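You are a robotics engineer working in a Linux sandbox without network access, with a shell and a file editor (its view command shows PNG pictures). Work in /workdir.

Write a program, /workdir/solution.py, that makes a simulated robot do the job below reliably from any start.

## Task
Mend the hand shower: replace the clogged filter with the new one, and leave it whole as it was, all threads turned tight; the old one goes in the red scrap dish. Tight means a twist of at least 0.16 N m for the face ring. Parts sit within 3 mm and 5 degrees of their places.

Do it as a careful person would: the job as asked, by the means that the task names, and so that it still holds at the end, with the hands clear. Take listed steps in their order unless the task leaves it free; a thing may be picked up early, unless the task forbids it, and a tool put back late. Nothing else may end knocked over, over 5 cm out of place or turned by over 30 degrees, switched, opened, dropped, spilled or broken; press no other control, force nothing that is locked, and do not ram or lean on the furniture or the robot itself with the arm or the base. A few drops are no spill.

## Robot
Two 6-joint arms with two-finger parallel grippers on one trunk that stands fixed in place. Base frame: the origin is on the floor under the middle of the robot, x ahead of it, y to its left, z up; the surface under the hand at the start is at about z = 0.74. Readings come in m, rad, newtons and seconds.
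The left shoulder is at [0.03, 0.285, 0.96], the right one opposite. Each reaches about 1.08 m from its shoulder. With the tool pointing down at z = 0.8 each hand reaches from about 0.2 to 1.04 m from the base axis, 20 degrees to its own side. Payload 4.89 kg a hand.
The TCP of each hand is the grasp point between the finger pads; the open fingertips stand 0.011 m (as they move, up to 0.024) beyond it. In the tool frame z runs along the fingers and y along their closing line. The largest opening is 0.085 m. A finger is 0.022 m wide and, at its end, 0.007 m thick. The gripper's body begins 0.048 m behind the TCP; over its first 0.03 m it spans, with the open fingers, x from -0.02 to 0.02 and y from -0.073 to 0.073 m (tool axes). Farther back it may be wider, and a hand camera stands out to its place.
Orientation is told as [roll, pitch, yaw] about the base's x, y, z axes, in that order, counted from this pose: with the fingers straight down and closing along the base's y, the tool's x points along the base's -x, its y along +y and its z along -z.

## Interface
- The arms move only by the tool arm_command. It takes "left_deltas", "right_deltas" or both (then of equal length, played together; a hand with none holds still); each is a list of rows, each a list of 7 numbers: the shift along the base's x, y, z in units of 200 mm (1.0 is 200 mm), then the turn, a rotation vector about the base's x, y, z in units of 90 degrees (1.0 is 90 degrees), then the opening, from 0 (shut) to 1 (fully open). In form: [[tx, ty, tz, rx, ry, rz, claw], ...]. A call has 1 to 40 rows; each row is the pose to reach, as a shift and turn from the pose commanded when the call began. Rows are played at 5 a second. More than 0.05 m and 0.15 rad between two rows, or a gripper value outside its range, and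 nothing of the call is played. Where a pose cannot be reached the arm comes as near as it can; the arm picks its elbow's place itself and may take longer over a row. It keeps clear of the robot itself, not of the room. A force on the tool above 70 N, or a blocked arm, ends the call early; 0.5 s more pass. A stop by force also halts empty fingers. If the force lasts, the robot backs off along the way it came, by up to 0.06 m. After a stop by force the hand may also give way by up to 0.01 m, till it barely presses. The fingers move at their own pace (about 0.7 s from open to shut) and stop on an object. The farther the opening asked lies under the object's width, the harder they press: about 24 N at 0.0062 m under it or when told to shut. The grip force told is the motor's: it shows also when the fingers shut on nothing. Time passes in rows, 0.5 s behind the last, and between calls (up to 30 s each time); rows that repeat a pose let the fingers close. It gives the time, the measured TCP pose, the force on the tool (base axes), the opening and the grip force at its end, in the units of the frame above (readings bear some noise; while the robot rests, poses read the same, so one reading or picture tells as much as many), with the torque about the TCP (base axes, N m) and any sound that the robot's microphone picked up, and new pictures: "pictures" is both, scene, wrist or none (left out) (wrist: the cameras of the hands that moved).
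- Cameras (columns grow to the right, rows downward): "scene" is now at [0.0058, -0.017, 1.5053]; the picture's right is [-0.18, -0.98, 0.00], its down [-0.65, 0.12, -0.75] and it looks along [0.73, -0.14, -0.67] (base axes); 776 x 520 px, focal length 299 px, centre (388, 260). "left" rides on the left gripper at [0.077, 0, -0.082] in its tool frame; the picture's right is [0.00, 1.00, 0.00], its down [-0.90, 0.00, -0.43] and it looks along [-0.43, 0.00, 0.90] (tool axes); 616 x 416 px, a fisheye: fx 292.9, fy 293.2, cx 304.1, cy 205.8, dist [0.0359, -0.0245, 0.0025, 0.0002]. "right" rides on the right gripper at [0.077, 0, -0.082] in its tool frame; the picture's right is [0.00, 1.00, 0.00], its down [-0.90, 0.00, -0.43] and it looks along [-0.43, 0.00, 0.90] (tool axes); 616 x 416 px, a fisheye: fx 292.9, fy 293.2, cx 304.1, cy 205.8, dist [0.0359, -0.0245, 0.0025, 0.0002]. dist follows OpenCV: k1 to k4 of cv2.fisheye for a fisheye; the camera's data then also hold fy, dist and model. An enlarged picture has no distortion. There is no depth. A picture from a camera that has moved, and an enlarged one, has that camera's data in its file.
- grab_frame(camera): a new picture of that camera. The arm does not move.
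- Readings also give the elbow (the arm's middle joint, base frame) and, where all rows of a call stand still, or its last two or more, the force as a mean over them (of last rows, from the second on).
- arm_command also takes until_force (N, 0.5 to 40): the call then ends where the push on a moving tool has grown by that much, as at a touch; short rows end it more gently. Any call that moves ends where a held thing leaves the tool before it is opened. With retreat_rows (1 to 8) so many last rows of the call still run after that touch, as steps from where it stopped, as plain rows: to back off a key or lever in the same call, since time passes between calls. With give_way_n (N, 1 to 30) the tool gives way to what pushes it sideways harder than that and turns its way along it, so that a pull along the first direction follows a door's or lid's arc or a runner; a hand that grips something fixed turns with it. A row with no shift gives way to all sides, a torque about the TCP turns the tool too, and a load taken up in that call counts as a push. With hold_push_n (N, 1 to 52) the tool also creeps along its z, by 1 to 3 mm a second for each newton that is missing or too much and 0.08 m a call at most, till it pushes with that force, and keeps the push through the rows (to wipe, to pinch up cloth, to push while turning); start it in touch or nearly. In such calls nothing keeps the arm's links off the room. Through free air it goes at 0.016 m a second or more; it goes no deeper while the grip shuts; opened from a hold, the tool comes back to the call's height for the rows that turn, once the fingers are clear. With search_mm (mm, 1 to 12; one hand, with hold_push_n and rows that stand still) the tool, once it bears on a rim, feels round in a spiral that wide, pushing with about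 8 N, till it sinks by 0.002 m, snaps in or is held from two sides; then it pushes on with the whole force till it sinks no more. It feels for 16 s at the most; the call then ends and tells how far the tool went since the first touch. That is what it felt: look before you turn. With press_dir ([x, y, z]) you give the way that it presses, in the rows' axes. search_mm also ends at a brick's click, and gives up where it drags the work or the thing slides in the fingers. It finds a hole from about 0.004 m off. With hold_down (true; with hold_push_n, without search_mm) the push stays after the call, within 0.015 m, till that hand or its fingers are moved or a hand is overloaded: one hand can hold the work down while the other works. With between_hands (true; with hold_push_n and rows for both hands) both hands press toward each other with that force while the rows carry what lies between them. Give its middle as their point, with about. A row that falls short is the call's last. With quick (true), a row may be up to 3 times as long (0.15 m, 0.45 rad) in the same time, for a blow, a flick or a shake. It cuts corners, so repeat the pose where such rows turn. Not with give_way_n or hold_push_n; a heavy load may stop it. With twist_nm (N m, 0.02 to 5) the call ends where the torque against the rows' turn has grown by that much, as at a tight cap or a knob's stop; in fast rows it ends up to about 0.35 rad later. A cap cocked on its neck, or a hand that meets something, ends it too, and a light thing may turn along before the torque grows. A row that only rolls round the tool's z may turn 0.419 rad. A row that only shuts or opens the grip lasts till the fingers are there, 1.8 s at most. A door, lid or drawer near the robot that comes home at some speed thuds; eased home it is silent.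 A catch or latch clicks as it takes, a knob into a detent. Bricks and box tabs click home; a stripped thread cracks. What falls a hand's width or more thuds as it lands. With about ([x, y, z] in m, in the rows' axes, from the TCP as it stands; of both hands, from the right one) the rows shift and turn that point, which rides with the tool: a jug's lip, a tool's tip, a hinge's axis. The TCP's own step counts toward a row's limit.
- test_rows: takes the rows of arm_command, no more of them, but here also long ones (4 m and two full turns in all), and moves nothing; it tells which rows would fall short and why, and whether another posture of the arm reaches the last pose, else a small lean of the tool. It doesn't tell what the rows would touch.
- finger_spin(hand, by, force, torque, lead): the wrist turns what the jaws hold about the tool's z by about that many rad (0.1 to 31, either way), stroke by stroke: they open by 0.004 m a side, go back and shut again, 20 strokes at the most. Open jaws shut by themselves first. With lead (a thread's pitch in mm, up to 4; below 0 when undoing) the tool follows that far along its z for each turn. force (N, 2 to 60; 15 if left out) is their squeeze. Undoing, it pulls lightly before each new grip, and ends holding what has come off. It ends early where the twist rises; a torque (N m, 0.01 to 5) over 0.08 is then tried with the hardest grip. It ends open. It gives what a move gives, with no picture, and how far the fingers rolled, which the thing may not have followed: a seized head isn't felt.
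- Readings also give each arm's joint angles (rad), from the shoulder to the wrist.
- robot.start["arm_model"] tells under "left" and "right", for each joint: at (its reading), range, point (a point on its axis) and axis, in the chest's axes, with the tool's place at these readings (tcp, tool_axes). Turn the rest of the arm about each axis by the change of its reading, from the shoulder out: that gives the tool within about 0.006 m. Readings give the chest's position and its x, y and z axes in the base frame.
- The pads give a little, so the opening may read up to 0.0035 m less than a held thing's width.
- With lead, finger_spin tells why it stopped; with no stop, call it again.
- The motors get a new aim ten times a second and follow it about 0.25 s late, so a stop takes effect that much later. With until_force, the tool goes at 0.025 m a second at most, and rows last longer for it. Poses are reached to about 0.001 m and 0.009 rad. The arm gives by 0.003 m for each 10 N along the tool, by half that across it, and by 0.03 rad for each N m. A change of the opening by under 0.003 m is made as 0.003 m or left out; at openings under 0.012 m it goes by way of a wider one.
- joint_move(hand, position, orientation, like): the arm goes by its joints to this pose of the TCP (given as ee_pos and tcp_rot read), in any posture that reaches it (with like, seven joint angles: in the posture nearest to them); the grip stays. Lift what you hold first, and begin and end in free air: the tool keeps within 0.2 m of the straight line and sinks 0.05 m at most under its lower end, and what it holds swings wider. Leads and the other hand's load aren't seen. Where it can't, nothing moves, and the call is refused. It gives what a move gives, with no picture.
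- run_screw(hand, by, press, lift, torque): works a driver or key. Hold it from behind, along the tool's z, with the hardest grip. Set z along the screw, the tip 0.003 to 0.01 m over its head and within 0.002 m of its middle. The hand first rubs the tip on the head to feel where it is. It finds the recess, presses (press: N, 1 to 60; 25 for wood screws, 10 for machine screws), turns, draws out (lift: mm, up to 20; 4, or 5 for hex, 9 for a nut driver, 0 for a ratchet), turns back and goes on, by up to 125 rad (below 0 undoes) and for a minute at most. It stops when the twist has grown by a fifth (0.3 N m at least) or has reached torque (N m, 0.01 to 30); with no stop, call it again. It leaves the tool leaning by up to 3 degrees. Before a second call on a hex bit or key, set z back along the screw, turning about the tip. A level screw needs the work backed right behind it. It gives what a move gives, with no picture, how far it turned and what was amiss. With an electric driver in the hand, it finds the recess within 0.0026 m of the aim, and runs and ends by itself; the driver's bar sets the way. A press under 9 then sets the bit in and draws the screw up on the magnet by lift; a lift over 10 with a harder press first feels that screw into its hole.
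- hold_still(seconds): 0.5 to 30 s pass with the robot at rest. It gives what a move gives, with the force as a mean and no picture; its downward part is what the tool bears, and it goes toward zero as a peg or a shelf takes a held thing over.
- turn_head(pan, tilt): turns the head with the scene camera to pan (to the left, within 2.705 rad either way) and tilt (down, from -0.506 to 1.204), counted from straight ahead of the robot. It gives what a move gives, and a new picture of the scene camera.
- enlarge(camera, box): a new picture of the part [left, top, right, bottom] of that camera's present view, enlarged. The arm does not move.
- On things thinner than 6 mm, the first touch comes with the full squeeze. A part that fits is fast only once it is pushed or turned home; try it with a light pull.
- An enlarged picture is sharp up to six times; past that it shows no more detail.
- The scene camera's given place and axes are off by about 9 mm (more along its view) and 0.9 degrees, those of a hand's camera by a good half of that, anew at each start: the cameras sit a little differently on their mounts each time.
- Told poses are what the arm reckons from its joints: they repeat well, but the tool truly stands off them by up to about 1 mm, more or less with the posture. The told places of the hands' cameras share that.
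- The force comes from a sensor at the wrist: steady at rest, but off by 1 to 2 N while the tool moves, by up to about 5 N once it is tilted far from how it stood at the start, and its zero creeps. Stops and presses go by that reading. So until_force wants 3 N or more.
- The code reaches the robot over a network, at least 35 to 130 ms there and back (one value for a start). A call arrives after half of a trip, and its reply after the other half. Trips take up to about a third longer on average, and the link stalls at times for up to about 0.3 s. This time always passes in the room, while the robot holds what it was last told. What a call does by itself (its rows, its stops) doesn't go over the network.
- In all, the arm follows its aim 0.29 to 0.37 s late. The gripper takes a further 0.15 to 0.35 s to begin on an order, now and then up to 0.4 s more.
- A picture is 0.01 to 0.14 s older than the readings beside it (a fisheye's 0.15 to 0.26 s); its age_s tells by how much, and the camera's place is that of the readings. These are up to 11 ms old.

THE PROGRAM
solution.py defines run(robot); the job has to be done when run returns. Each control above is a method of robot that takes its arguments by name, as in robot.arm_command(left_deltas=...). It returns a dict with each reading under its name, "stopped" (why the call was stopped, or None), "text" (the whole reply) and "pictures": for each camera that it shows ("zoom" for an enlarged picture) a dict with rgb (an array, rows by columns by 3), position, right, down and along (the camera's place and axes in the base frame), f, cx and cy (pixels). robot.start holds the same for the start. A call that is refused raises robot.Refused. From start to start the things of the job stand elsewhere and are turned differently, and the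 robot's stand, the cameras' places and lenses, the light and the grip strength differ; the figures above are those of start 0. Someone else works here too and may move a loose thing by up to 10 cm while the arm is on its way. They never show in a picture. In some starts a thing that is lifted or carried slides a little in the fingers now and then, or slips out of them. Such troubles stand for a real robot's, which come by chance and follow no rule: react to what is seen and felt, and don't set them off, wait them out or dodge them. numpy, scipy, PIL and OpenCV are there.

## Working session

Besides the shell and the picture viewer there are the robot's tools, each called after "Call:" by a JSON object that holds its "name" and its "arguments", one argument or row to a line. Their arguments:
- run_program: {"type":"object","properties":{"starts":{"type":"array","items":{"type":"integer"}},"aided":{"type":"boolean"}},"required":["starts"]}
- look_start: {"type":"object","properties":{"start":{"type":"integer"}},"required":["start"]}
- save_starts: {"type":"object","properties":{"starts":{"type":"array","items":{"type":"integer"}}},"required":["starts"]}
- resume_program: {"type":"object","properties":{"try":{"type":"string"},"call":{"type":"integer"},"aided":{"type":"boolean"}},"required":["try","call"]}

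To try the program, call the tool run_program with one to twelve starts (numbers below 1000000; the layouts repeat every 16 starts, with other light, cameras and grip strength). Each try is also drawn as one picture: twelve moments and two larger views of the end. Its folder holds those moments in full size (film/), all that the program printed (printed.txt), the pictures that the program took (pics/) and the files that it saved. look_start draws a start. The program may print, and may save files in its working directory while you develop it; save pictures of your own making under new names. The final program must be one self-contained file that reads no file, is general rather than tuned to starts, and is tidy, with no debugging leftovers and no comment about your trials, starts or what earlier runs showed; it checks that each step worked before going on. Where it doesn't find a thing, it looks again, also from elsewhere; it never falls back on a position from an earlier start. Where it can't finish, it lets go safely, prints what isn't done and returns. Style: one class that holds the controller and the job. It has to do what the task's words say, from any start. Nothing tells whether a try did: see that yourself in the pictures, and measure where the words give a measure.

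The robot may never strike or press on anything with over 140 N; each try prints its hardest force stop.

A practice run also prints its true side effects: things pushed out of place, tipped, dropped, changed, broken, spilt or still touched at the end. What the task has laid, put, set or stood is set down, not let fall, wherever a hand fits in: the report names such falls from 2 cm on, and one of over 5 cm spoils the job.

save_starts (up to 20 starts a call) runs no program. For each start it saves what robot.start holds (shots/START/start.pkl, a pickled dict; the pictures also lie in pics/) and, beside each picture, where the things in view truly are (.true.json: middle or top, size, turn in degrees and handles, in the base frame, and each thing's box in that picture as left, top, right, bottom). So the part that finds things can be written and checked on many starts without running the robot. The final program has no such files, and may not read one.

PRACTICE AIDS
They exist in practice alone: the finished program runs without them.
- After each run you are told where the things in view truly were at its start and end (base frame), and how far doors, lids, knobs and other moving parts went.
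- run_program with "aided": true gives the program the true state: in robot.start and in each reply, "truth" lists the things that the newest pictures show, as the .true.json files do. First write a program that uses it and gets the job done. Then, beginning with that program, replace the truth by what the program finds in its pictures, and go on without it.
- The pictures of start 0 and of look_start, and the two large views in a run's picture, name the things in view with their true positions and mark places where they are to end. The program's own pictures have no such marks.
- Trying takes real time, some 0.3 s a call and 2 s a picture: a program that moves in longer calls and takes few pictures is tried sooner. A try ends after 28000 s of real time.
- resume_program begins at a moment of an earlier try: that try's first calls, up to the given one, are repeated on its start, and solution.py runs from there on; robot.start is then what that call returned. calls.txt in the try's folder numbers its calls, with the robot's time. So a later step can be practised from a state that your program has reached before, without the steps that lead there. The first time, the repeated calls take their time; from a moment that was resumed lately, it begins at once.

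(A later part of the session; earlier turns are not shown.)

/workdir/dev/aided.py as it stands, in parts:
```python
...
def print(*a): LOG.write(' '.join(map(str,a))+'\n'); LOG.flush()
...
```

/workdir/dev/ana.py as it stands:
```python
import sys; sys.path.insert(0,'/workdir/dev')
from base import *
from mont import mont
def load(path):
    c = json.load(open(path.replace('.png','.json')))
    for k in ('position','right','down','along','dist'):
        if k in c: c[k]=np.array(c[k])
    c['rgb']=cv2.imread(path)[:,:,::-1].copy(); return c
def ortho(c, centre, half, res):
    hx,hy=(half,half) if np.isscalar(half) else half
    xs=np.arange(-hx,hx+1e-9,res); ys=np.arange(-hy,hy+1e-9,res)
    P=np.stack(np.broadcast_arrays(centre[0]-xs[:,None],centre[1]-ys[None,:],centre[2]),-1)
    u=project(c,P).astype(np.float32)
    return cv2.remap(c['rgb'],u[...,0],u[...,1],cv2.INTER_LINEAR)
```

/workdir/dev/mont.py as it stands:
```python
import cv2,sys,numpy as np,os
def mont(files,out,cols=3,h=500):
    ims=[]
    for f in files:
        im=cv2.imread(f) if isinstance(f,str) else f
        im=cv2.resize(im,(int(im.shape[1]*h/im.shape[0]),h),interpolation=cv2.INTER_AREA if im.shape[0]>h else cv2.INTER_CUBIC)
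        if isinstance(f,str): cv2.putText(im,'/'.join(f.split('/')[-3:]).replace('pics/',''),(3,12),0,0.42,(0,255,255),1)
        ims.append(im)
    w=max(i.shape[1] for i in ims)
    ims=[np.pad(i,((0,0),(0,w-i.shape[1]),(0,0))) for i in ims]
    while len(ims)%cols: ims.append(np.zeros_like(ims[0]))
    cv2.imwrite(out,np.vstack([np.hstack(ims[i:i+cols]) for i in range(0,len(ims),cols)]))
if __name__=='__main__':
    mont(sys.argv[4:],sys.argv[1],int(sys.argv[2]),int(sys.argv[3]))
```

Call:
{"name": "run_program", "arguments": {
  "starts": [7,8,9,10,11,12,13,14,15,16,17,18],
  "aided": true
}}

```text
start 7: the program ran to its end; ended at 476 s after 263 calls; force stops 0; side effects: none; picture: runs/017_start7/film.png
truly, at the start (base frame, m): hand shower middle [0.773, -0.144, 0.758], turned -50.0 degrees; new filter middle [0.847, 0.092, 0.765], turned 60.0 degrees; spray plate middle [0.727, -0.089, 0.784], turned -50.0 degrees; face ring middle [0.727, -0.089, 0.775], turned -50.0 degrees; red scrap dish top [0.86, -0.356, 0.744], turned -110.0 degrees; red scrap dish middle [0.86, -0.356, 0.752], turned -110.0 degrees; spares tray middle [0.857, 0.121, 0.745], turned -117.0 degrees
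truly, at the end (base frame, m): hand shower middle [0.773, -0.144, 0.758], turned -51.0 degrees; spray plate middle [0.728, -0.088, 0.784], turned -50.0 degrees; face ring middle [0.727, -0.088, 0.775], turned -34.0 degrees; clogged filter middle [0.845, -0.357, 0.764], turned -89.0 degrees; red scrap dish top [0.86, -0.356, 0.744], turned -110.0 degrees; red scrap dish middle [0.86, -0.356, 0.752], turned -110.0 degrees; shower leaflet middle [1.114, -0.189, 0.873], turned -93.0 degrees; blue pyjama top middle [0.843, 0.479, 0.776], its own corners (two of the hem, then the upper outer ends) [[0.764, 0.475, 0.745], [0.836, 0.483, 0.745], [0.892, 0.381, 0.745], [0.788, 0.556, 0.745]], the middle of its top edge [0.927, 0.456, 0.749], 20% lying open; wash tub middle [0.84, 0.47, 0.785], turned -90.0 degrees; spares tray middle [0.857, 0.121, 0.745], turned -117.0 degrees

start 8: the program ran to its end; ended at 461 s after 262 calls; force stops 0; side effects: none; picture: runs/017_start8/film.png
truly, at the start (base frame, m): hand shower middle [0.764, -0.183, 0.758], turned -96.0 degrees; new filter middle [0.808, 0.093, 0.765], turned -174.0 degrees; spray plate middle [0.771, -0.111, 0.784], turned -96.0 degrees; face ring middle [0.771, -0.111, 0.775], turned -96.0 degrees; red scrap dish top [0.85, -0.411, 0.744], turned -107.0 degrees; red scrap dish middle [0.85, -0.411, 0.752], turned -107.0 degrees
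truly, at the end (base frame, m): hand shower middle [0.764, -0.182, 0.758], turned -96.0 degrees; spray plate middle [0.771, -0.111, 0.784], turned -92.0 degrees; face ring middle [0.771, -0.111, 0.775], turned -79.0 degrees; clogged filter middle [0.835, -0.412, 0.764], turned -89.0 degrees; red scrap dish top [0.85, -0.411, 0.744], turned -107.0 degrees; red scrap dish middle [0.85, -0.411, 0.752], turned -107.0 degrees; blue pyjama top middle [0.843, 0.479, 0.776], its own corners (two of the hem, then the upper outer ends) [[0.764, 0.475, 0.745], [0.836, 0.483, 0.745], [0.892, 0.381, 0.745], [0.788, 0.556, 0.745]], the middle of its top edge [0.927, 0.456, 0.749], 20% lying open; wash tub middle [0.84, 0.47, 0.785], turned -90.0 degrees; shower leaflet middle [1.099, -0.074, 0.873], turned -95.0 degrees

start 9: the program ran to its end; ended at 474 s after 262 calls; force stops 0; side effects: none; picture: runs/017_start9/film.png
truly, at the start (base frame, m): hand shower middle [0.762, -0.188, 0.758], turned -41.0 degrees; new filter middle [0.865, 0.121, 0.765], turned -18.0 degrees; spray plate middle [0.708, -0.141, 0.784], turned -41.0 degrees; face ring middle [0.708, -0.141, 0.775], turned -41.0 degrees; red scrap dish top [0.88, -0.414, 0.744], turned -86.0 degrees; spares tray middle [0.86, 0.082, 0.745], turned -91.0 degrees; red scrap dish middle [0.88, -0.414, 0.752], turned -86.0 degrees
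truly, at the end (base frame, m): hand shower middle [0.763, -0.188, 0.758], turned -41.0 degrees; spray plate middle [0.709, -0.14, 0.784], turned -40.0 degrees; face ring middle [0.709, -0.141, 0.775], turned -25.0 degrees; clogged filter middle [0.865, -0.414, 0.764], turned -89.0 degrees; red scrap dish top [0.88, -0.414, 0.744], turned -86.0 degrees; red scrap dish middle [0.88, -0.414, 0.752], turned -86.0 degrees; shower leaflet middle [1.11, -0.208, 0.873], turned -93.0 degrees; blue pyjama top middle [0.843, 0.479, 0.776], its own corners (two of the hem, then the upper outer ends) [[0.764, 0.475, 0.745], [0.836, 0.483, 0.745], [0.892, 0.381, 0.745], [0.788, 0.556, 0.745]], the middle of its top edge [0.927, 0.456, 0.749], 20% lying open; wash tub middle [0.84, 0.47, 0.785], turned -90.0 degrees

start 10: the program ran to its end; ended at 533 s after 279 calls; force stops 0; side effects: none; picture: runs/017_start10/film.png
truly, at the start (base frame, m): hand shower middle [0.819, -0.184, 0.758], turned -115.0 degrees; new filter middle [0.899, 0.095, 0.765], turned -175.0 degrees; spray plate middle [0.85, -0.119, 0.784], turned -115.0 degrees; face ring middle [0.85, -0.119, 0.775], turned -115.0 degrees; red scrap dish top [0.908, -0.426, 0.744], turned -94.0 degrees; spares tray middle [0.865, 0.072, 0.745], turned -88.0 degrees
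truly, at the end (base frame, m): hand shower middle [0.82, -0.184, 0.758], turned -115.0 degrees; spray plate middle [0.85, -0.119, 0.784], turned -113.0 degrees; face ring middle [0.85, -0.119, 0.775], turned 175.0 degrees; clogged filter middle [0.893, -0.426, 0.764], turned -89.0 degrees; red scrap dish top [0.908, -0.426, 0.744], turned -94.0 degrees; red scrap dish middle [0.908, -0.426, 0.752], turned -94.0 degrees; shower leaflet middle [1.127, -0.234, 0.873], turned -91.0 degrees; blue pyjama top middle [0.843, 0.479, 0.776], its own corners (two of the hem, then the upper outer ends) [[0.764, 0.475, 0.745], [0.836, 0.483, 0.745], [0.892, 0.381, 0.745], [0.788, 0.556, 0.745]], the middle of its top edge [0.927, 0.456, 0.749], 20% lying open; wash tub middle [0.84, 0.47, 0.785], turned -90.0 degrees

start 11: the program ran to its end; ended at 503 s after 272 calls; force stops 0; side effects: none; picture: runs/017_start11/film.png
truly, at the start (base frame, m): hand shower middle [0.82, -0.146, 0.758], turned -128.0 degrees; new filter middle [0.898, 0.079, 0.765], turned 177.0 degrees; spray plate middle [0.864, -0.089, 0.784], turned -128.0 degrees; face ring middle [0.864, -0.089, 0.775], turned -128.0 degrees; red scrap dish top [0.912, -0.356, 0.744], turned -98.0 degrees
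truly, at the end (base frame, m): hand shower middle [0.819, -0.146, 0.758], turned -128.0 degrees; spray plate middle [0.863, -0.089, 0.784], turned -130.0 degrees; face ring middle [0.863, -0.089, 0.775], turned -113.0 degrees; clogged filter middle [0.898, -0.356, 0.764], turned -89.0 degrees; red scrap dish top [0.912, -0.356, 0.744], turned -98.0 degrees; red scrap dish middle [0.912, -0.356, 0.752], turned -98.0 degrees; shower leaflet middle [1.173, -0.21, 0.873], turned -92.0 degrees; wash tub middle [0.89, 0.47, 0.785], turned -90.0 degrees; blue pyjama top middle [0.893, 0.479, 0.776], its own corners (two of the hem, then the upper outer ends) [[0.814, 0.474, 0.745], [0.886, 0.483, 0.745], [0.942, 0.381, 0.745], [0.838, 0.556, 0.745]], the middle of its top edge [0.977, 0.456, 0.749], 20% lying open

start 12: the program ran to its end; ended at 469 s after 261 calls; force stops 0; side effects: none; picture: runs/017_start12/film.png
truly, at the start (base frame, m): hand shower middle [0.808, -0.159, 0.758], turned -89.0 degrees; new filter middle [0.789, 0.104, 0.765], turned 31.0 degrees; spray plate middle [0.807, -0.087, 0.784], turned -89.0 degrees; face ring middle [0.807, -0.087, 0.775], turned -89.0 degrees; red scrap dish top [0.856, -0.358, 0.744], turned -94.0 degrees; red scrap dish middle [0.856, -0.358, 0.752], turned -94.0 degrees; spares tray middle [0.841, 0.105, 0.745], turned -91.0 degrees
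truly, at the end (base frame, m): hand shower middle [0.809, -0.16, 0.758], turned -89.0 degrees; spray plate middle [0.807, -0.088, 0.784], turned -92.0 degrees; face ring middle [0.808, -0.088, 0.775], turned -156.0 degrees; clogged filter middle [0.841, -0.358, 0.764], turned -90.0 degrees; red scrap dish top [0.856, -0.358, 0.744], turned -94.0 degrees; red scrap dish middle [0.856, -0.358, 0.752], turned -94.0 degrees; shower leaflet middle [1.123, -0.085, 0.873], turned -89.0 degrees; blue pyjama top middle [0.843, 0.479, 0.776], its own corners (two of the hem, then the upper outer ends) [[0.764, 0.475, 0.745], [0.836, 0.483, 0.745], [0.892, 0.381, 0.745], [0.788, 0.556, 0.745]], the middle of its top edge [0.927, 0.456, 0.749], 20% lying open; wash tub middle [0.84, 0.47, 0.785], turned -90.0 degrees; spares tray middle [0.841, 0.105, 0.745], turned -91.0 degrees

start 13: the program ran to its end; ended at 464 s after 263 calls; force stops 0; side effects: none; picture: runs/017_start13/film.png
truly, at the start (base frame, m): hand shower middle [0.775, -0.176, 0.758], turned -65.0 degrees; new filter middle [0.87, 0.105, 0.765], turned -177.0 degrees; spray plate middle [0.744, -0.111, 0.784], turned -65.0 degrees; face ring middle [0.744, -0.111, 0.775], turned -65.0 degrees; red scrap dish top [0.923, -0.43, 0.744], turned -91.0 degrees; spares tray middle [0.848, 0.111, 0.745], turned -87.0 degrees; wash tub middle [0.84, 0.47, 0.785], turned -90.0 degrees; blue pyjama top middle [0.843, 0.479, 0.776], its own corners (two of the hem, then the upper outer ends) [[0.764, 0.475, 0.745], [0.836, 0.483, 0.745], [0.892, 0.381, 0.745], [0.788, 0.556, 0.745]], the middle of its top edge [0.927, 0.456, 0.749], 20% lying open; red scrap dish middle [0.923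, -0.43, 0.752], turned -91.0 degrees
truly, at the end (base frame, m): hand shower middle [0.774, -0.177, 0.758], turned -65.0 degrees; spray plate middle [0.744, -0.111, 0.784], turned -60.0 degrees; face ring middle [0.744, -0.111, 0.775], turned -135.0 degrees; clogged filter middle [0.908, -0.43, 0.764], turned -89.0 degrees; red scrap dish top [0.923, -0.43, 0.744], turned -91.0 degrees; red scrap dish middle [0.923, -0.43, 0.752], turned -91.0 degrees; shower leaflet middle [1.108, -0.159, 0.873], turned -89.0 degrees; blue pyjama top middle [0.843, 0.479, 0.776], its own corners (two of the hem, then the upper outer ends) [[0.764, 0.475, 0.745], [0.836, 0.483, 0.745], [0.892, 0.381, 0.745], [0.788, 0.556, 0.745]], the middle of its top edge [0.927, 0.456, 0.749], 20% lying open; wash tub middle [0.84, 0.47, 0.785], turned -90.0 degrees; spares tray middle [0.848, 0.111, 0.745], turned -87.0 degrees

start 14: the program ran to its end; ended at 476 s after 256 calls; force stops 0; side effects: none; picture: runs/017_start14/film.png
truly, at the start (base frame, m): hand shower middle [0.877, -0.18, 0.758], turned -71.0 degrees; new filter middle [0.776, 0.121, 0.765], turned -83.0 degrees; spray plate middle [0.854, -0.112, 0.784], turned -71.0 degrees; face ring middle [0.854, -0.112, 0.775], turned -71.0 degrees; red scrap dish top [0.889, -0.385, 0.744], turned -72.0 degrees; spares tray middle [0.846, 0.128, 0.745], turned -103.0 degrees; red scrap dish middle [0.889, -0.385, 0.752], turned -72.0 degrees; wash tub middle [0.84, 0.47, 0.785], turned -90.0 degrees; blue pyjama top middle [0.843, 0.479, 0.776], its own corners (two of the hem, then the upper outer ends) [[0.764, 0.475, 0.745], [0.836, 0.483, 0.745], [0.892, 0.381, 0.745], [0.788, 0.556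, 0.745]], the middle of its top edge [0.927, 0.456, 0.749], 20% lying open
truly, at the end (base frame, m): hand shower middle [0.878, -0.18, 0.758], turned -71.0 degrees; spray plate middle [0.854, -0.112, 0.784], turned -65.0 degrees; face ring middle [0.854, -0.112, 0.775], turned -57.0 degrees; clogged filter middle [0.874, -0.385, 0.764], turned -90.0 degrees; red scrap dish top [0.889, -0.385, 0.744], turned -72.0 degrees; red scrap dish middle [0.889, -0.385, 0.752], turned -72.0 degrees; shower leaflet middle [1.117, -0.147, 0.873], turned -94.0 degrees; blue pyjama top middle [0.843, 0.479, 0.776], its own corners (two of the hem, then the upper outer ends) [[0.764, 0.475, 0.745], [0.836, 0.483, 0.745], [0.892, 0.381, 0.745], [0.788, 0.556, 0.745]], the middle of its top edge [0.927, 0.456, 0.749], 20% lying open; wash tub middle [0.84, 0.47, 0.785], turned -90.0 degrees; spares tray middle [0.846, 0.128, 0.745], turned -103.0 degrees

start 15: the program ran to its end; ended at 474 s after 261 calls; force stops 0; side effects: none; picture: runs/017_start15/film.png
truly, at the start (base frame, m): hand shower middle [0.895, -0.212, 0.758], turned -89.0 degrees; new filter middle [0.843, 0.111, 0.765], turned 19.0 degrees; spray plate middle [0.893, -0.14, 0.784], turned -89.0 degrees; face ring middle [0.893, -0.14, 0.775], turned -89.0 degrees; red scrap dish top [0.848, -0.443, 0.744], turned -115.0 degrees; red scrap dish middle [0.848, -0.443, 0.752], turned -115.0 degrees; spares tray middle [0.855, 0.095, 0.745], turned -90.0 degrees
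truly, at the end (base frame, m): hand shower middle [0.894, -0.212, 0.758], turned -89.0 degrees; spray plate middle [0.893, -0.139, 0.784], turned -95.0 degrees; face ring middle [0.893, -0.14, 0.775], turned -158.0 degrees; clogged filter middle [0.834, -0.443, 0.764], turned -90.0 degrees; red scrap dish top [0.848, -0.443, 0.744], turned -115.0 degrees; red scrap dish middle [0.848, -0.443, 0.752], turned -115.0 degrees; blue pyjama top middle [0.843, 0.479, 0.776], its own corners (two of the hem, then the upper outer ends) [[0.764, 0.475, 0.745], [0.836, 0.483, 0.745], [0.892, 0.381, 0.745], [0.788, 0.556, 0.745]], the middle of its top edge [0.927, 0.456, 0.749], 20% lying open; wash tub middle [0.84, 0.47, 0.785], turned -90.0 degrees; shower leaflet middle [1.105, -0.116, 0.873], turned -97.0 degrees

start 16: the program ran to its end; ended at 473 s after 267 calls; force stops 0; side effects: none; picture: runs/017_start16/film.png
truly, at the start (base frame, m): hand shower middle [0.795, -0.127, 0.758], turned -48.0 degrees; new filter middle [0.878, 0.06, 0.765], turned 132.0 degrees; spray plate middle [0.746, -0.074, 0.784], turned -48.0 degrees; face ring middle [0.746, -0.074, 0.775], turned -48.0 degrees; red scrap dish top [0.881, -0.427, 0.744], turned -81.0 degrees; spares tray middle [0.842, 0.127, 0.745], turned -89.0 degrees; wash tub middle [0.84, 0.47, 0.785], turned -90.0 degrees; blue pyjama top middle [0.843, 0.479, 0.776], its own corners (two of the hem, then the upper outer ends) [[0.764, 0.475, 0.745], [0.836, 0.483, 0.745], [0.892, 0.381, 0.745], [0.788, 0.556, 0.745]], the middle of its top edge [0.927, 0.456, 0.749], 20% lying open
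truly, at the end (base frame, m): hand shower middle [0.794, -0.128, 0.758], turned -48.0 degrees; spray plate middle [0.747, -0.074, 0.784], turned -52.0 degrees; face ring middle [0.747, -0.074, 0.775], turned -33.0 degrees; clogged filter middle [0.867, -0.427, 0.764], turned -88.0 degrees; red scrap dish top [0.881, -0.427, 0.744], turned -81.0 degrees; red scrap dish middle [0.881, -0.427, 0.752], turned -81.0 degrees; blue pyjama top middle [0.843, 0.479, 0.776], its own corners (two of the hem, then the upper outer ends) [[0.764, 0.475, 0.745], [0.836, 0.483, 0.745], [0.892, 0.381, 0.745], [0.788, 0.556, 0.745]], the middle of its top edge [0.927, 0.456, 0.749], 20% lying open; wash tub middle [0.84, 0.47, 0.785], turned -90.0 degrees; spares tray middle [0.842, 0.126, 0.745], turned -89.0 degrees; shower leaflet middle [1.123, -0.075, 0.873], turned -87.0 degrees

start 17: the program ran to its end; ended at 444 s after 251 calls; force stops 0; side effects: none; picture: runs/017_start17/film.png
truly, at the start (base frame, m): hand shower middle [0.9, -0.205, 0.758], turned -101.0 degrees; new filter middle [0.867, 0.064, 0.765], turned 23.0 degrees; spray plate middle [0.914, -0.135, 0.784], turned -101.0 degrees; face ring middle [0.914, -0.135, 0.775], turned -101.0 degrees; red scrap dish top [0.923, -0.407, 0.744], turned -84.0 degrees
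truly, at the end (base frame, m): hand shower middle [0.9, -0.206, 0.758], turned -101.0 degrees; spray plate middle [0.914, -0.135, 0.784], turned -101.0 degrees; face ring middle [0.913, -0.135, 0.775], turned -84.0 degrees; clogged filter middle [0.821, -0.408, 0.76], turned -86.0 degrees; red scrap dish top [0.923, -0.407, 0.744], turned -84.0 degrees; red scrap dish middle [0.923, -0.407, 0.752], turned -84.0 degrees; shower leaflet middle [1.108, -0.122, 0.873], turned -90.0 degrees; blue pyjama top middle [0.843, 0.479, 0.776], its own corners (two of the hem, then the upper outer ends) [[0.764, 0.475, 0.745], [0.836, 0.483, 0.745], [0.892, 0.381, 0.745], [0.788, 0.556, 0.745]], the middle of its top edge [0.927, 0.456, 0.749], 20% lying open; wash tub middle [0.84, 0.47, 0.785], turned -90.0 degrees

start 18: the program ran to its end; ended at 484 s after 263 calls; force stops 0; side effects: none; picture: runs/017_start18/film.png
truly, at the start (base frame, m): hand shower middle [0.839, -0.174, 0.758], turned -117.0 degrees; new filter middle [0.828, 0.116, 0.765], turned -18.0 degrees; spray plate middle [0.871, -0.11, 0.784], turned -117.0 degrees; face ring middle [0.871, -0.11, 0.775], turned -117.0 degrees; red scrap dish top [0.907, -0.404, 0.744], turned -84.0 degrees; red scrap dish middle [0.907, -0.404, 0.752], turned -84.0 degrees; spares tray middle [0.862, 0.088, 0.745], turned -86.0 degrees
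truly, at the end (base frame, m): hand shower middle [0.838, -0.174, 0.758], turned -117.0 degrees; spray plate middle [0.871, -0.11, 0.784], turned -124.0 degrees; face ring middle [0.871, -0.11, 0.775], turned 179.0 degrees; clogged filter middle [0.891, -0.403, 0.764], turned -90.0 degrees; red scrap dish top [0.907, -0.404, 0.744], turned -84.0 degrees; red scrap dish middle [0.907, -0.404, 0.752], turned -84.0 degrees; shower leaflet middle [1.106, -0.208, 0.873], turned -89.0 degrees; blue pyjama top middle [0.843, 0.479, 0.776], its own corners (two of the hem, then the upper outer ends) [[0.764, 0.475, 0.745], [0.836, 0.483, 0.745], [0.892, 0.381, 0.745], [0.788, 0.556, 0.745]], the middle of its top edge [0.927, 0.456, 0.749], 20% lying open; wash tub middle [0.84, 0.47, 0.785], turned -90.0 degrees
```

```bash
cd /workdir; for R in $(ls -d runs/017*); do echo == $R; grep -E "MOVED|LATE|LOST|!|pull|Error|hold stop" $R/log.txt | grep -vE "pull [^ ]+ [^ ]+ [^ ]+$" | cut -c1-200;  grep push $R/log.txt | grep -vE "push [^ ]+ [^ ]+ [^ ]+ [^ ]+$"; grep -E "free after [^7]" $R/log.txt; done; cat > dev/slides.py <<'E'
import re,sys,glob
exp={'face ring':(-15.5,-9.5),'spray plate':(-20.2,-17.5),'clogged filter':(-33.3,-20.5),'new filter':(-33.8,-30.5)}
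for f in sorted(glob.glob('runs/017*/log.txt')):
    for l in open(f):
        m=re.search(r'(lifted|carried|over) (.*?) \[.* t(\d+) rel \[(.*?)\]',l)
        if m:
            r=[float(x) for x in m[4].split()]; e=exp[m[2]]
            if int(m[3])>0 or not e[0]<r[2]<e[1] or abs(r[0])>2 or abs(r[1])>2: print(f[5:16],l.strip())
        elif 'carried hand' in l and ' t0 ' not in l: print(f[5:16],l.strip())
E
python dev/slides.py
```

```text
== runs/017_start10
   push 24.4:2.6 22.5:4.1 21.3:8.3 19.3:10.8 17.1:11.9 13.7:11.9 11.1:12.0 8.0:11.8 4.9:11.9 1.6:11.4 -0.0:15.7 -0.1:21.8
== runs/017_start11
  MOVED face ring [0.629 0.041 0.757] [0.702 0.057 0.757] 311.4
== runs/017_start12
== runs/017_start13
  MOVED new filter [0.87  0.105 0.785] [0.911 0.067 0.785] 227.2
== runs/017_start14
== runs/017_start15
   push 0.3:8.4 0.3:14.8 0.2:21.0
== runs/017_start16
== runs/017_start17
  ! 441.8 stopped in row 7 (right hand): the held thing left the tool; the commanded pose is now the measured one
LOST clogged filter
== runs/017_start18
  MOVED face ring [0.631 0.039 0.757] [0.6   0.112 0.757] 288.0
== runs/017_start7
   push 21.2:3.3 19.0:5.4 17.2:6.6 14.0:7.2 10.5:6.0 7.7:6.7 4.6:7.0 1.5:6.4 -0.1:8.0 -0.2:16.4 -0.4:21.7
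== runs/017_start8
  LATE spray plate None [0.63  0.129 0.757] [0.653 0.189 0.757]
== runs/017_start9
   push 21.5:4.4 19.6:6.7 17.3:7.7 14.4:8.6 11.7:8.9 8.4:9.4 5.7:8.7 2.4:8.8 -0.1:11.0 -0.2:18.3 -0.2:22.2
017_start10 carried hand shower [0.63, -0.122, 0.788] y-90.0 t1 0.0244 27.0
017_start10 lifted new filter [0.899, 0.095, 0.78] y-175.0 t1 rel [  1.6  -1.  -32.7] gap 0.04 t 254.4
017_start10 carried new filter [0.631, 0.229, 0.781] y-175.0 t1 rel [  2.1  -1.3 -32.1] gap 0.04 t 257.2
017_start10 over spray plate [0.631, -0.051, 0.803] y-90.0 t0 rel [  0.6   0.1 -20.4] gap 0.0455 t 322.3
017_start10 lifted clogged filter [0.55, 0.009, 0.816] y-89.0 t1 rel [  1.    0.  -26.3] gap 0.0397 t 517.7
017_start11 lifted new filter [0.898, 0.079, 0.779] y177.0 t0 rel [  2.5  -1.2 -33.5] gap 0.0399 t 247.5
017_start11 carried new filter [0.633, 0.229, 0.78] y177.0 t0 rel [  3.3  -1.5 -33. ] gap 0.0399 t 250.3
017_start12 lifted new filter [0.79, 0.105, 0.78] y32.0 t1 rel [  0.7   1.3 -31.5] gap 0.0393 t 233.7
017_start12 over new filter [0.629, -0.049, 0.802] y-35.0 t1 rel [ -0.3   0.4 -31.6] gap 0.0393 t 237.6
017_start13 lifted clogged filter [0.55, 0.009, 0.82] y-90.0 t1 rel [  0.2   0.8 -22.1] gap 0.0396 t 450.3
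017_start13 carried clogged filter [0.908, -0.429, 0.82] y-90.0 t1 rel [  0.3   0.9 -22.1] gap 0.0396 t 456.9
017_start17 carried hand shower [0.9, -0.206, 0.785] y-101.0 t4 0.0246 34.7
017_start17 carried clogged filter [0.821, -0.408, 0.76] y-86.0 t0 rel [-86.4  -0.8 -81. ] gap 0.0 t 443.4
017_start18 lifted new filter [0.828, 0.117, 0.78] y-17.0 t1 rel [ -0.1   0.7 -31.8] gap 0.04 t 242.8
017_start18 over new filter [0.631, -0.048, 0.803] y-86.0 t2 rel [  0.5   0.7 -31. ] gap 0.04 t 246.8
017_start7/ over new filter [0.632, -0.048, 0.802] y-7.0 t1 rel [  0.6   1.1 -31.5] gap 0.0395 t 244.2
017_start8/ carried spray plate [0.63, 0.129, 0.809] y-90.0 t0 rel [  0.3  -0.7 -16.8] gap 0.0455 t 175.6
017_start8/ carried hand shower [0.763, -0.182, 0.783] y-96.0 t7 0.0244 33.7
017_start9/ lifted new filter [0.865, 0.122, 0.78] y-18.0 t1 rel [  0.3   1.  -31.4] gap 0.04 t 234.6
```

```bash
cd /workdir; cat >> dev/ana.py <<'E'
import glob,re
def shots(pattern='runs/01[567]_*'):
    out={}
    for r in sorted(glob.glob(pattern)):
        if not os.path.exists(r+'/shots.pkl'): continue
        out[int(r.split('start')[1])]=pickle.load(open(r+'/shots.pkl','rb'))
    return dict(sorted(out.items()))
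import os
def view(sh):
    v=dict(sh['view']); v['rgb']=cv2.imdecode(v['rgb'],1); return v
E
python - <<'E'
import sys; sys.path.insert(0,'/workdir/dev')
from ana import *
S=shots()
print([s['tag'] for s in S[1]])
ims=[]
for st in (0,3,7,10,14):
    for tag,k in (('calib',1),('hover face ring',0),('held face ring',-1),('held spray plate',-1),('held new filter',-1),('cup',0),('seated new filter',0),('closed',0)):
        ims.append(view([s for s in S[st] if s['tag']==tag][k])['rgb'][:,:,::-1])
mont(ims,'pics/a.png',8,250)
E
```

```text
['scene', 'scenezoom', 'scenezoom', 'wide shower', 'hover shower', 'around shower', 'held shower', 'calib', 'calib', 'calib', 'calib', 'calib', 'calib', 'held face ring', 'held face ring', 'wide spray plate', 'hover spray plate', 'around spray plate', 'held spray plate', 'held spray plate', 'wide clogged filter', 'hover clogged filter', 'around clogged filter', 'held clogged filter', 'held clogged filter', 'cup', 'cup', 'wide new filter', 'hover new filter', 'around new filter', 'held new filter', 'held new filter', 'seated new filter', 'wide spray plate', 'hover spray plate', 'around spray plate', 'held spray plate', 'seated spray plate', 'wide face ring', 'hover face ring', 'around face ring', 'held face ring', 'closed', 'wide shower', 'hover shower', 'around shower', 'held shower', 'wide clogged filter', 'hover clogged filter', 'around clogged filter', 'held clogged filter', 'dish', 'held clogged filter', 'end']
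```

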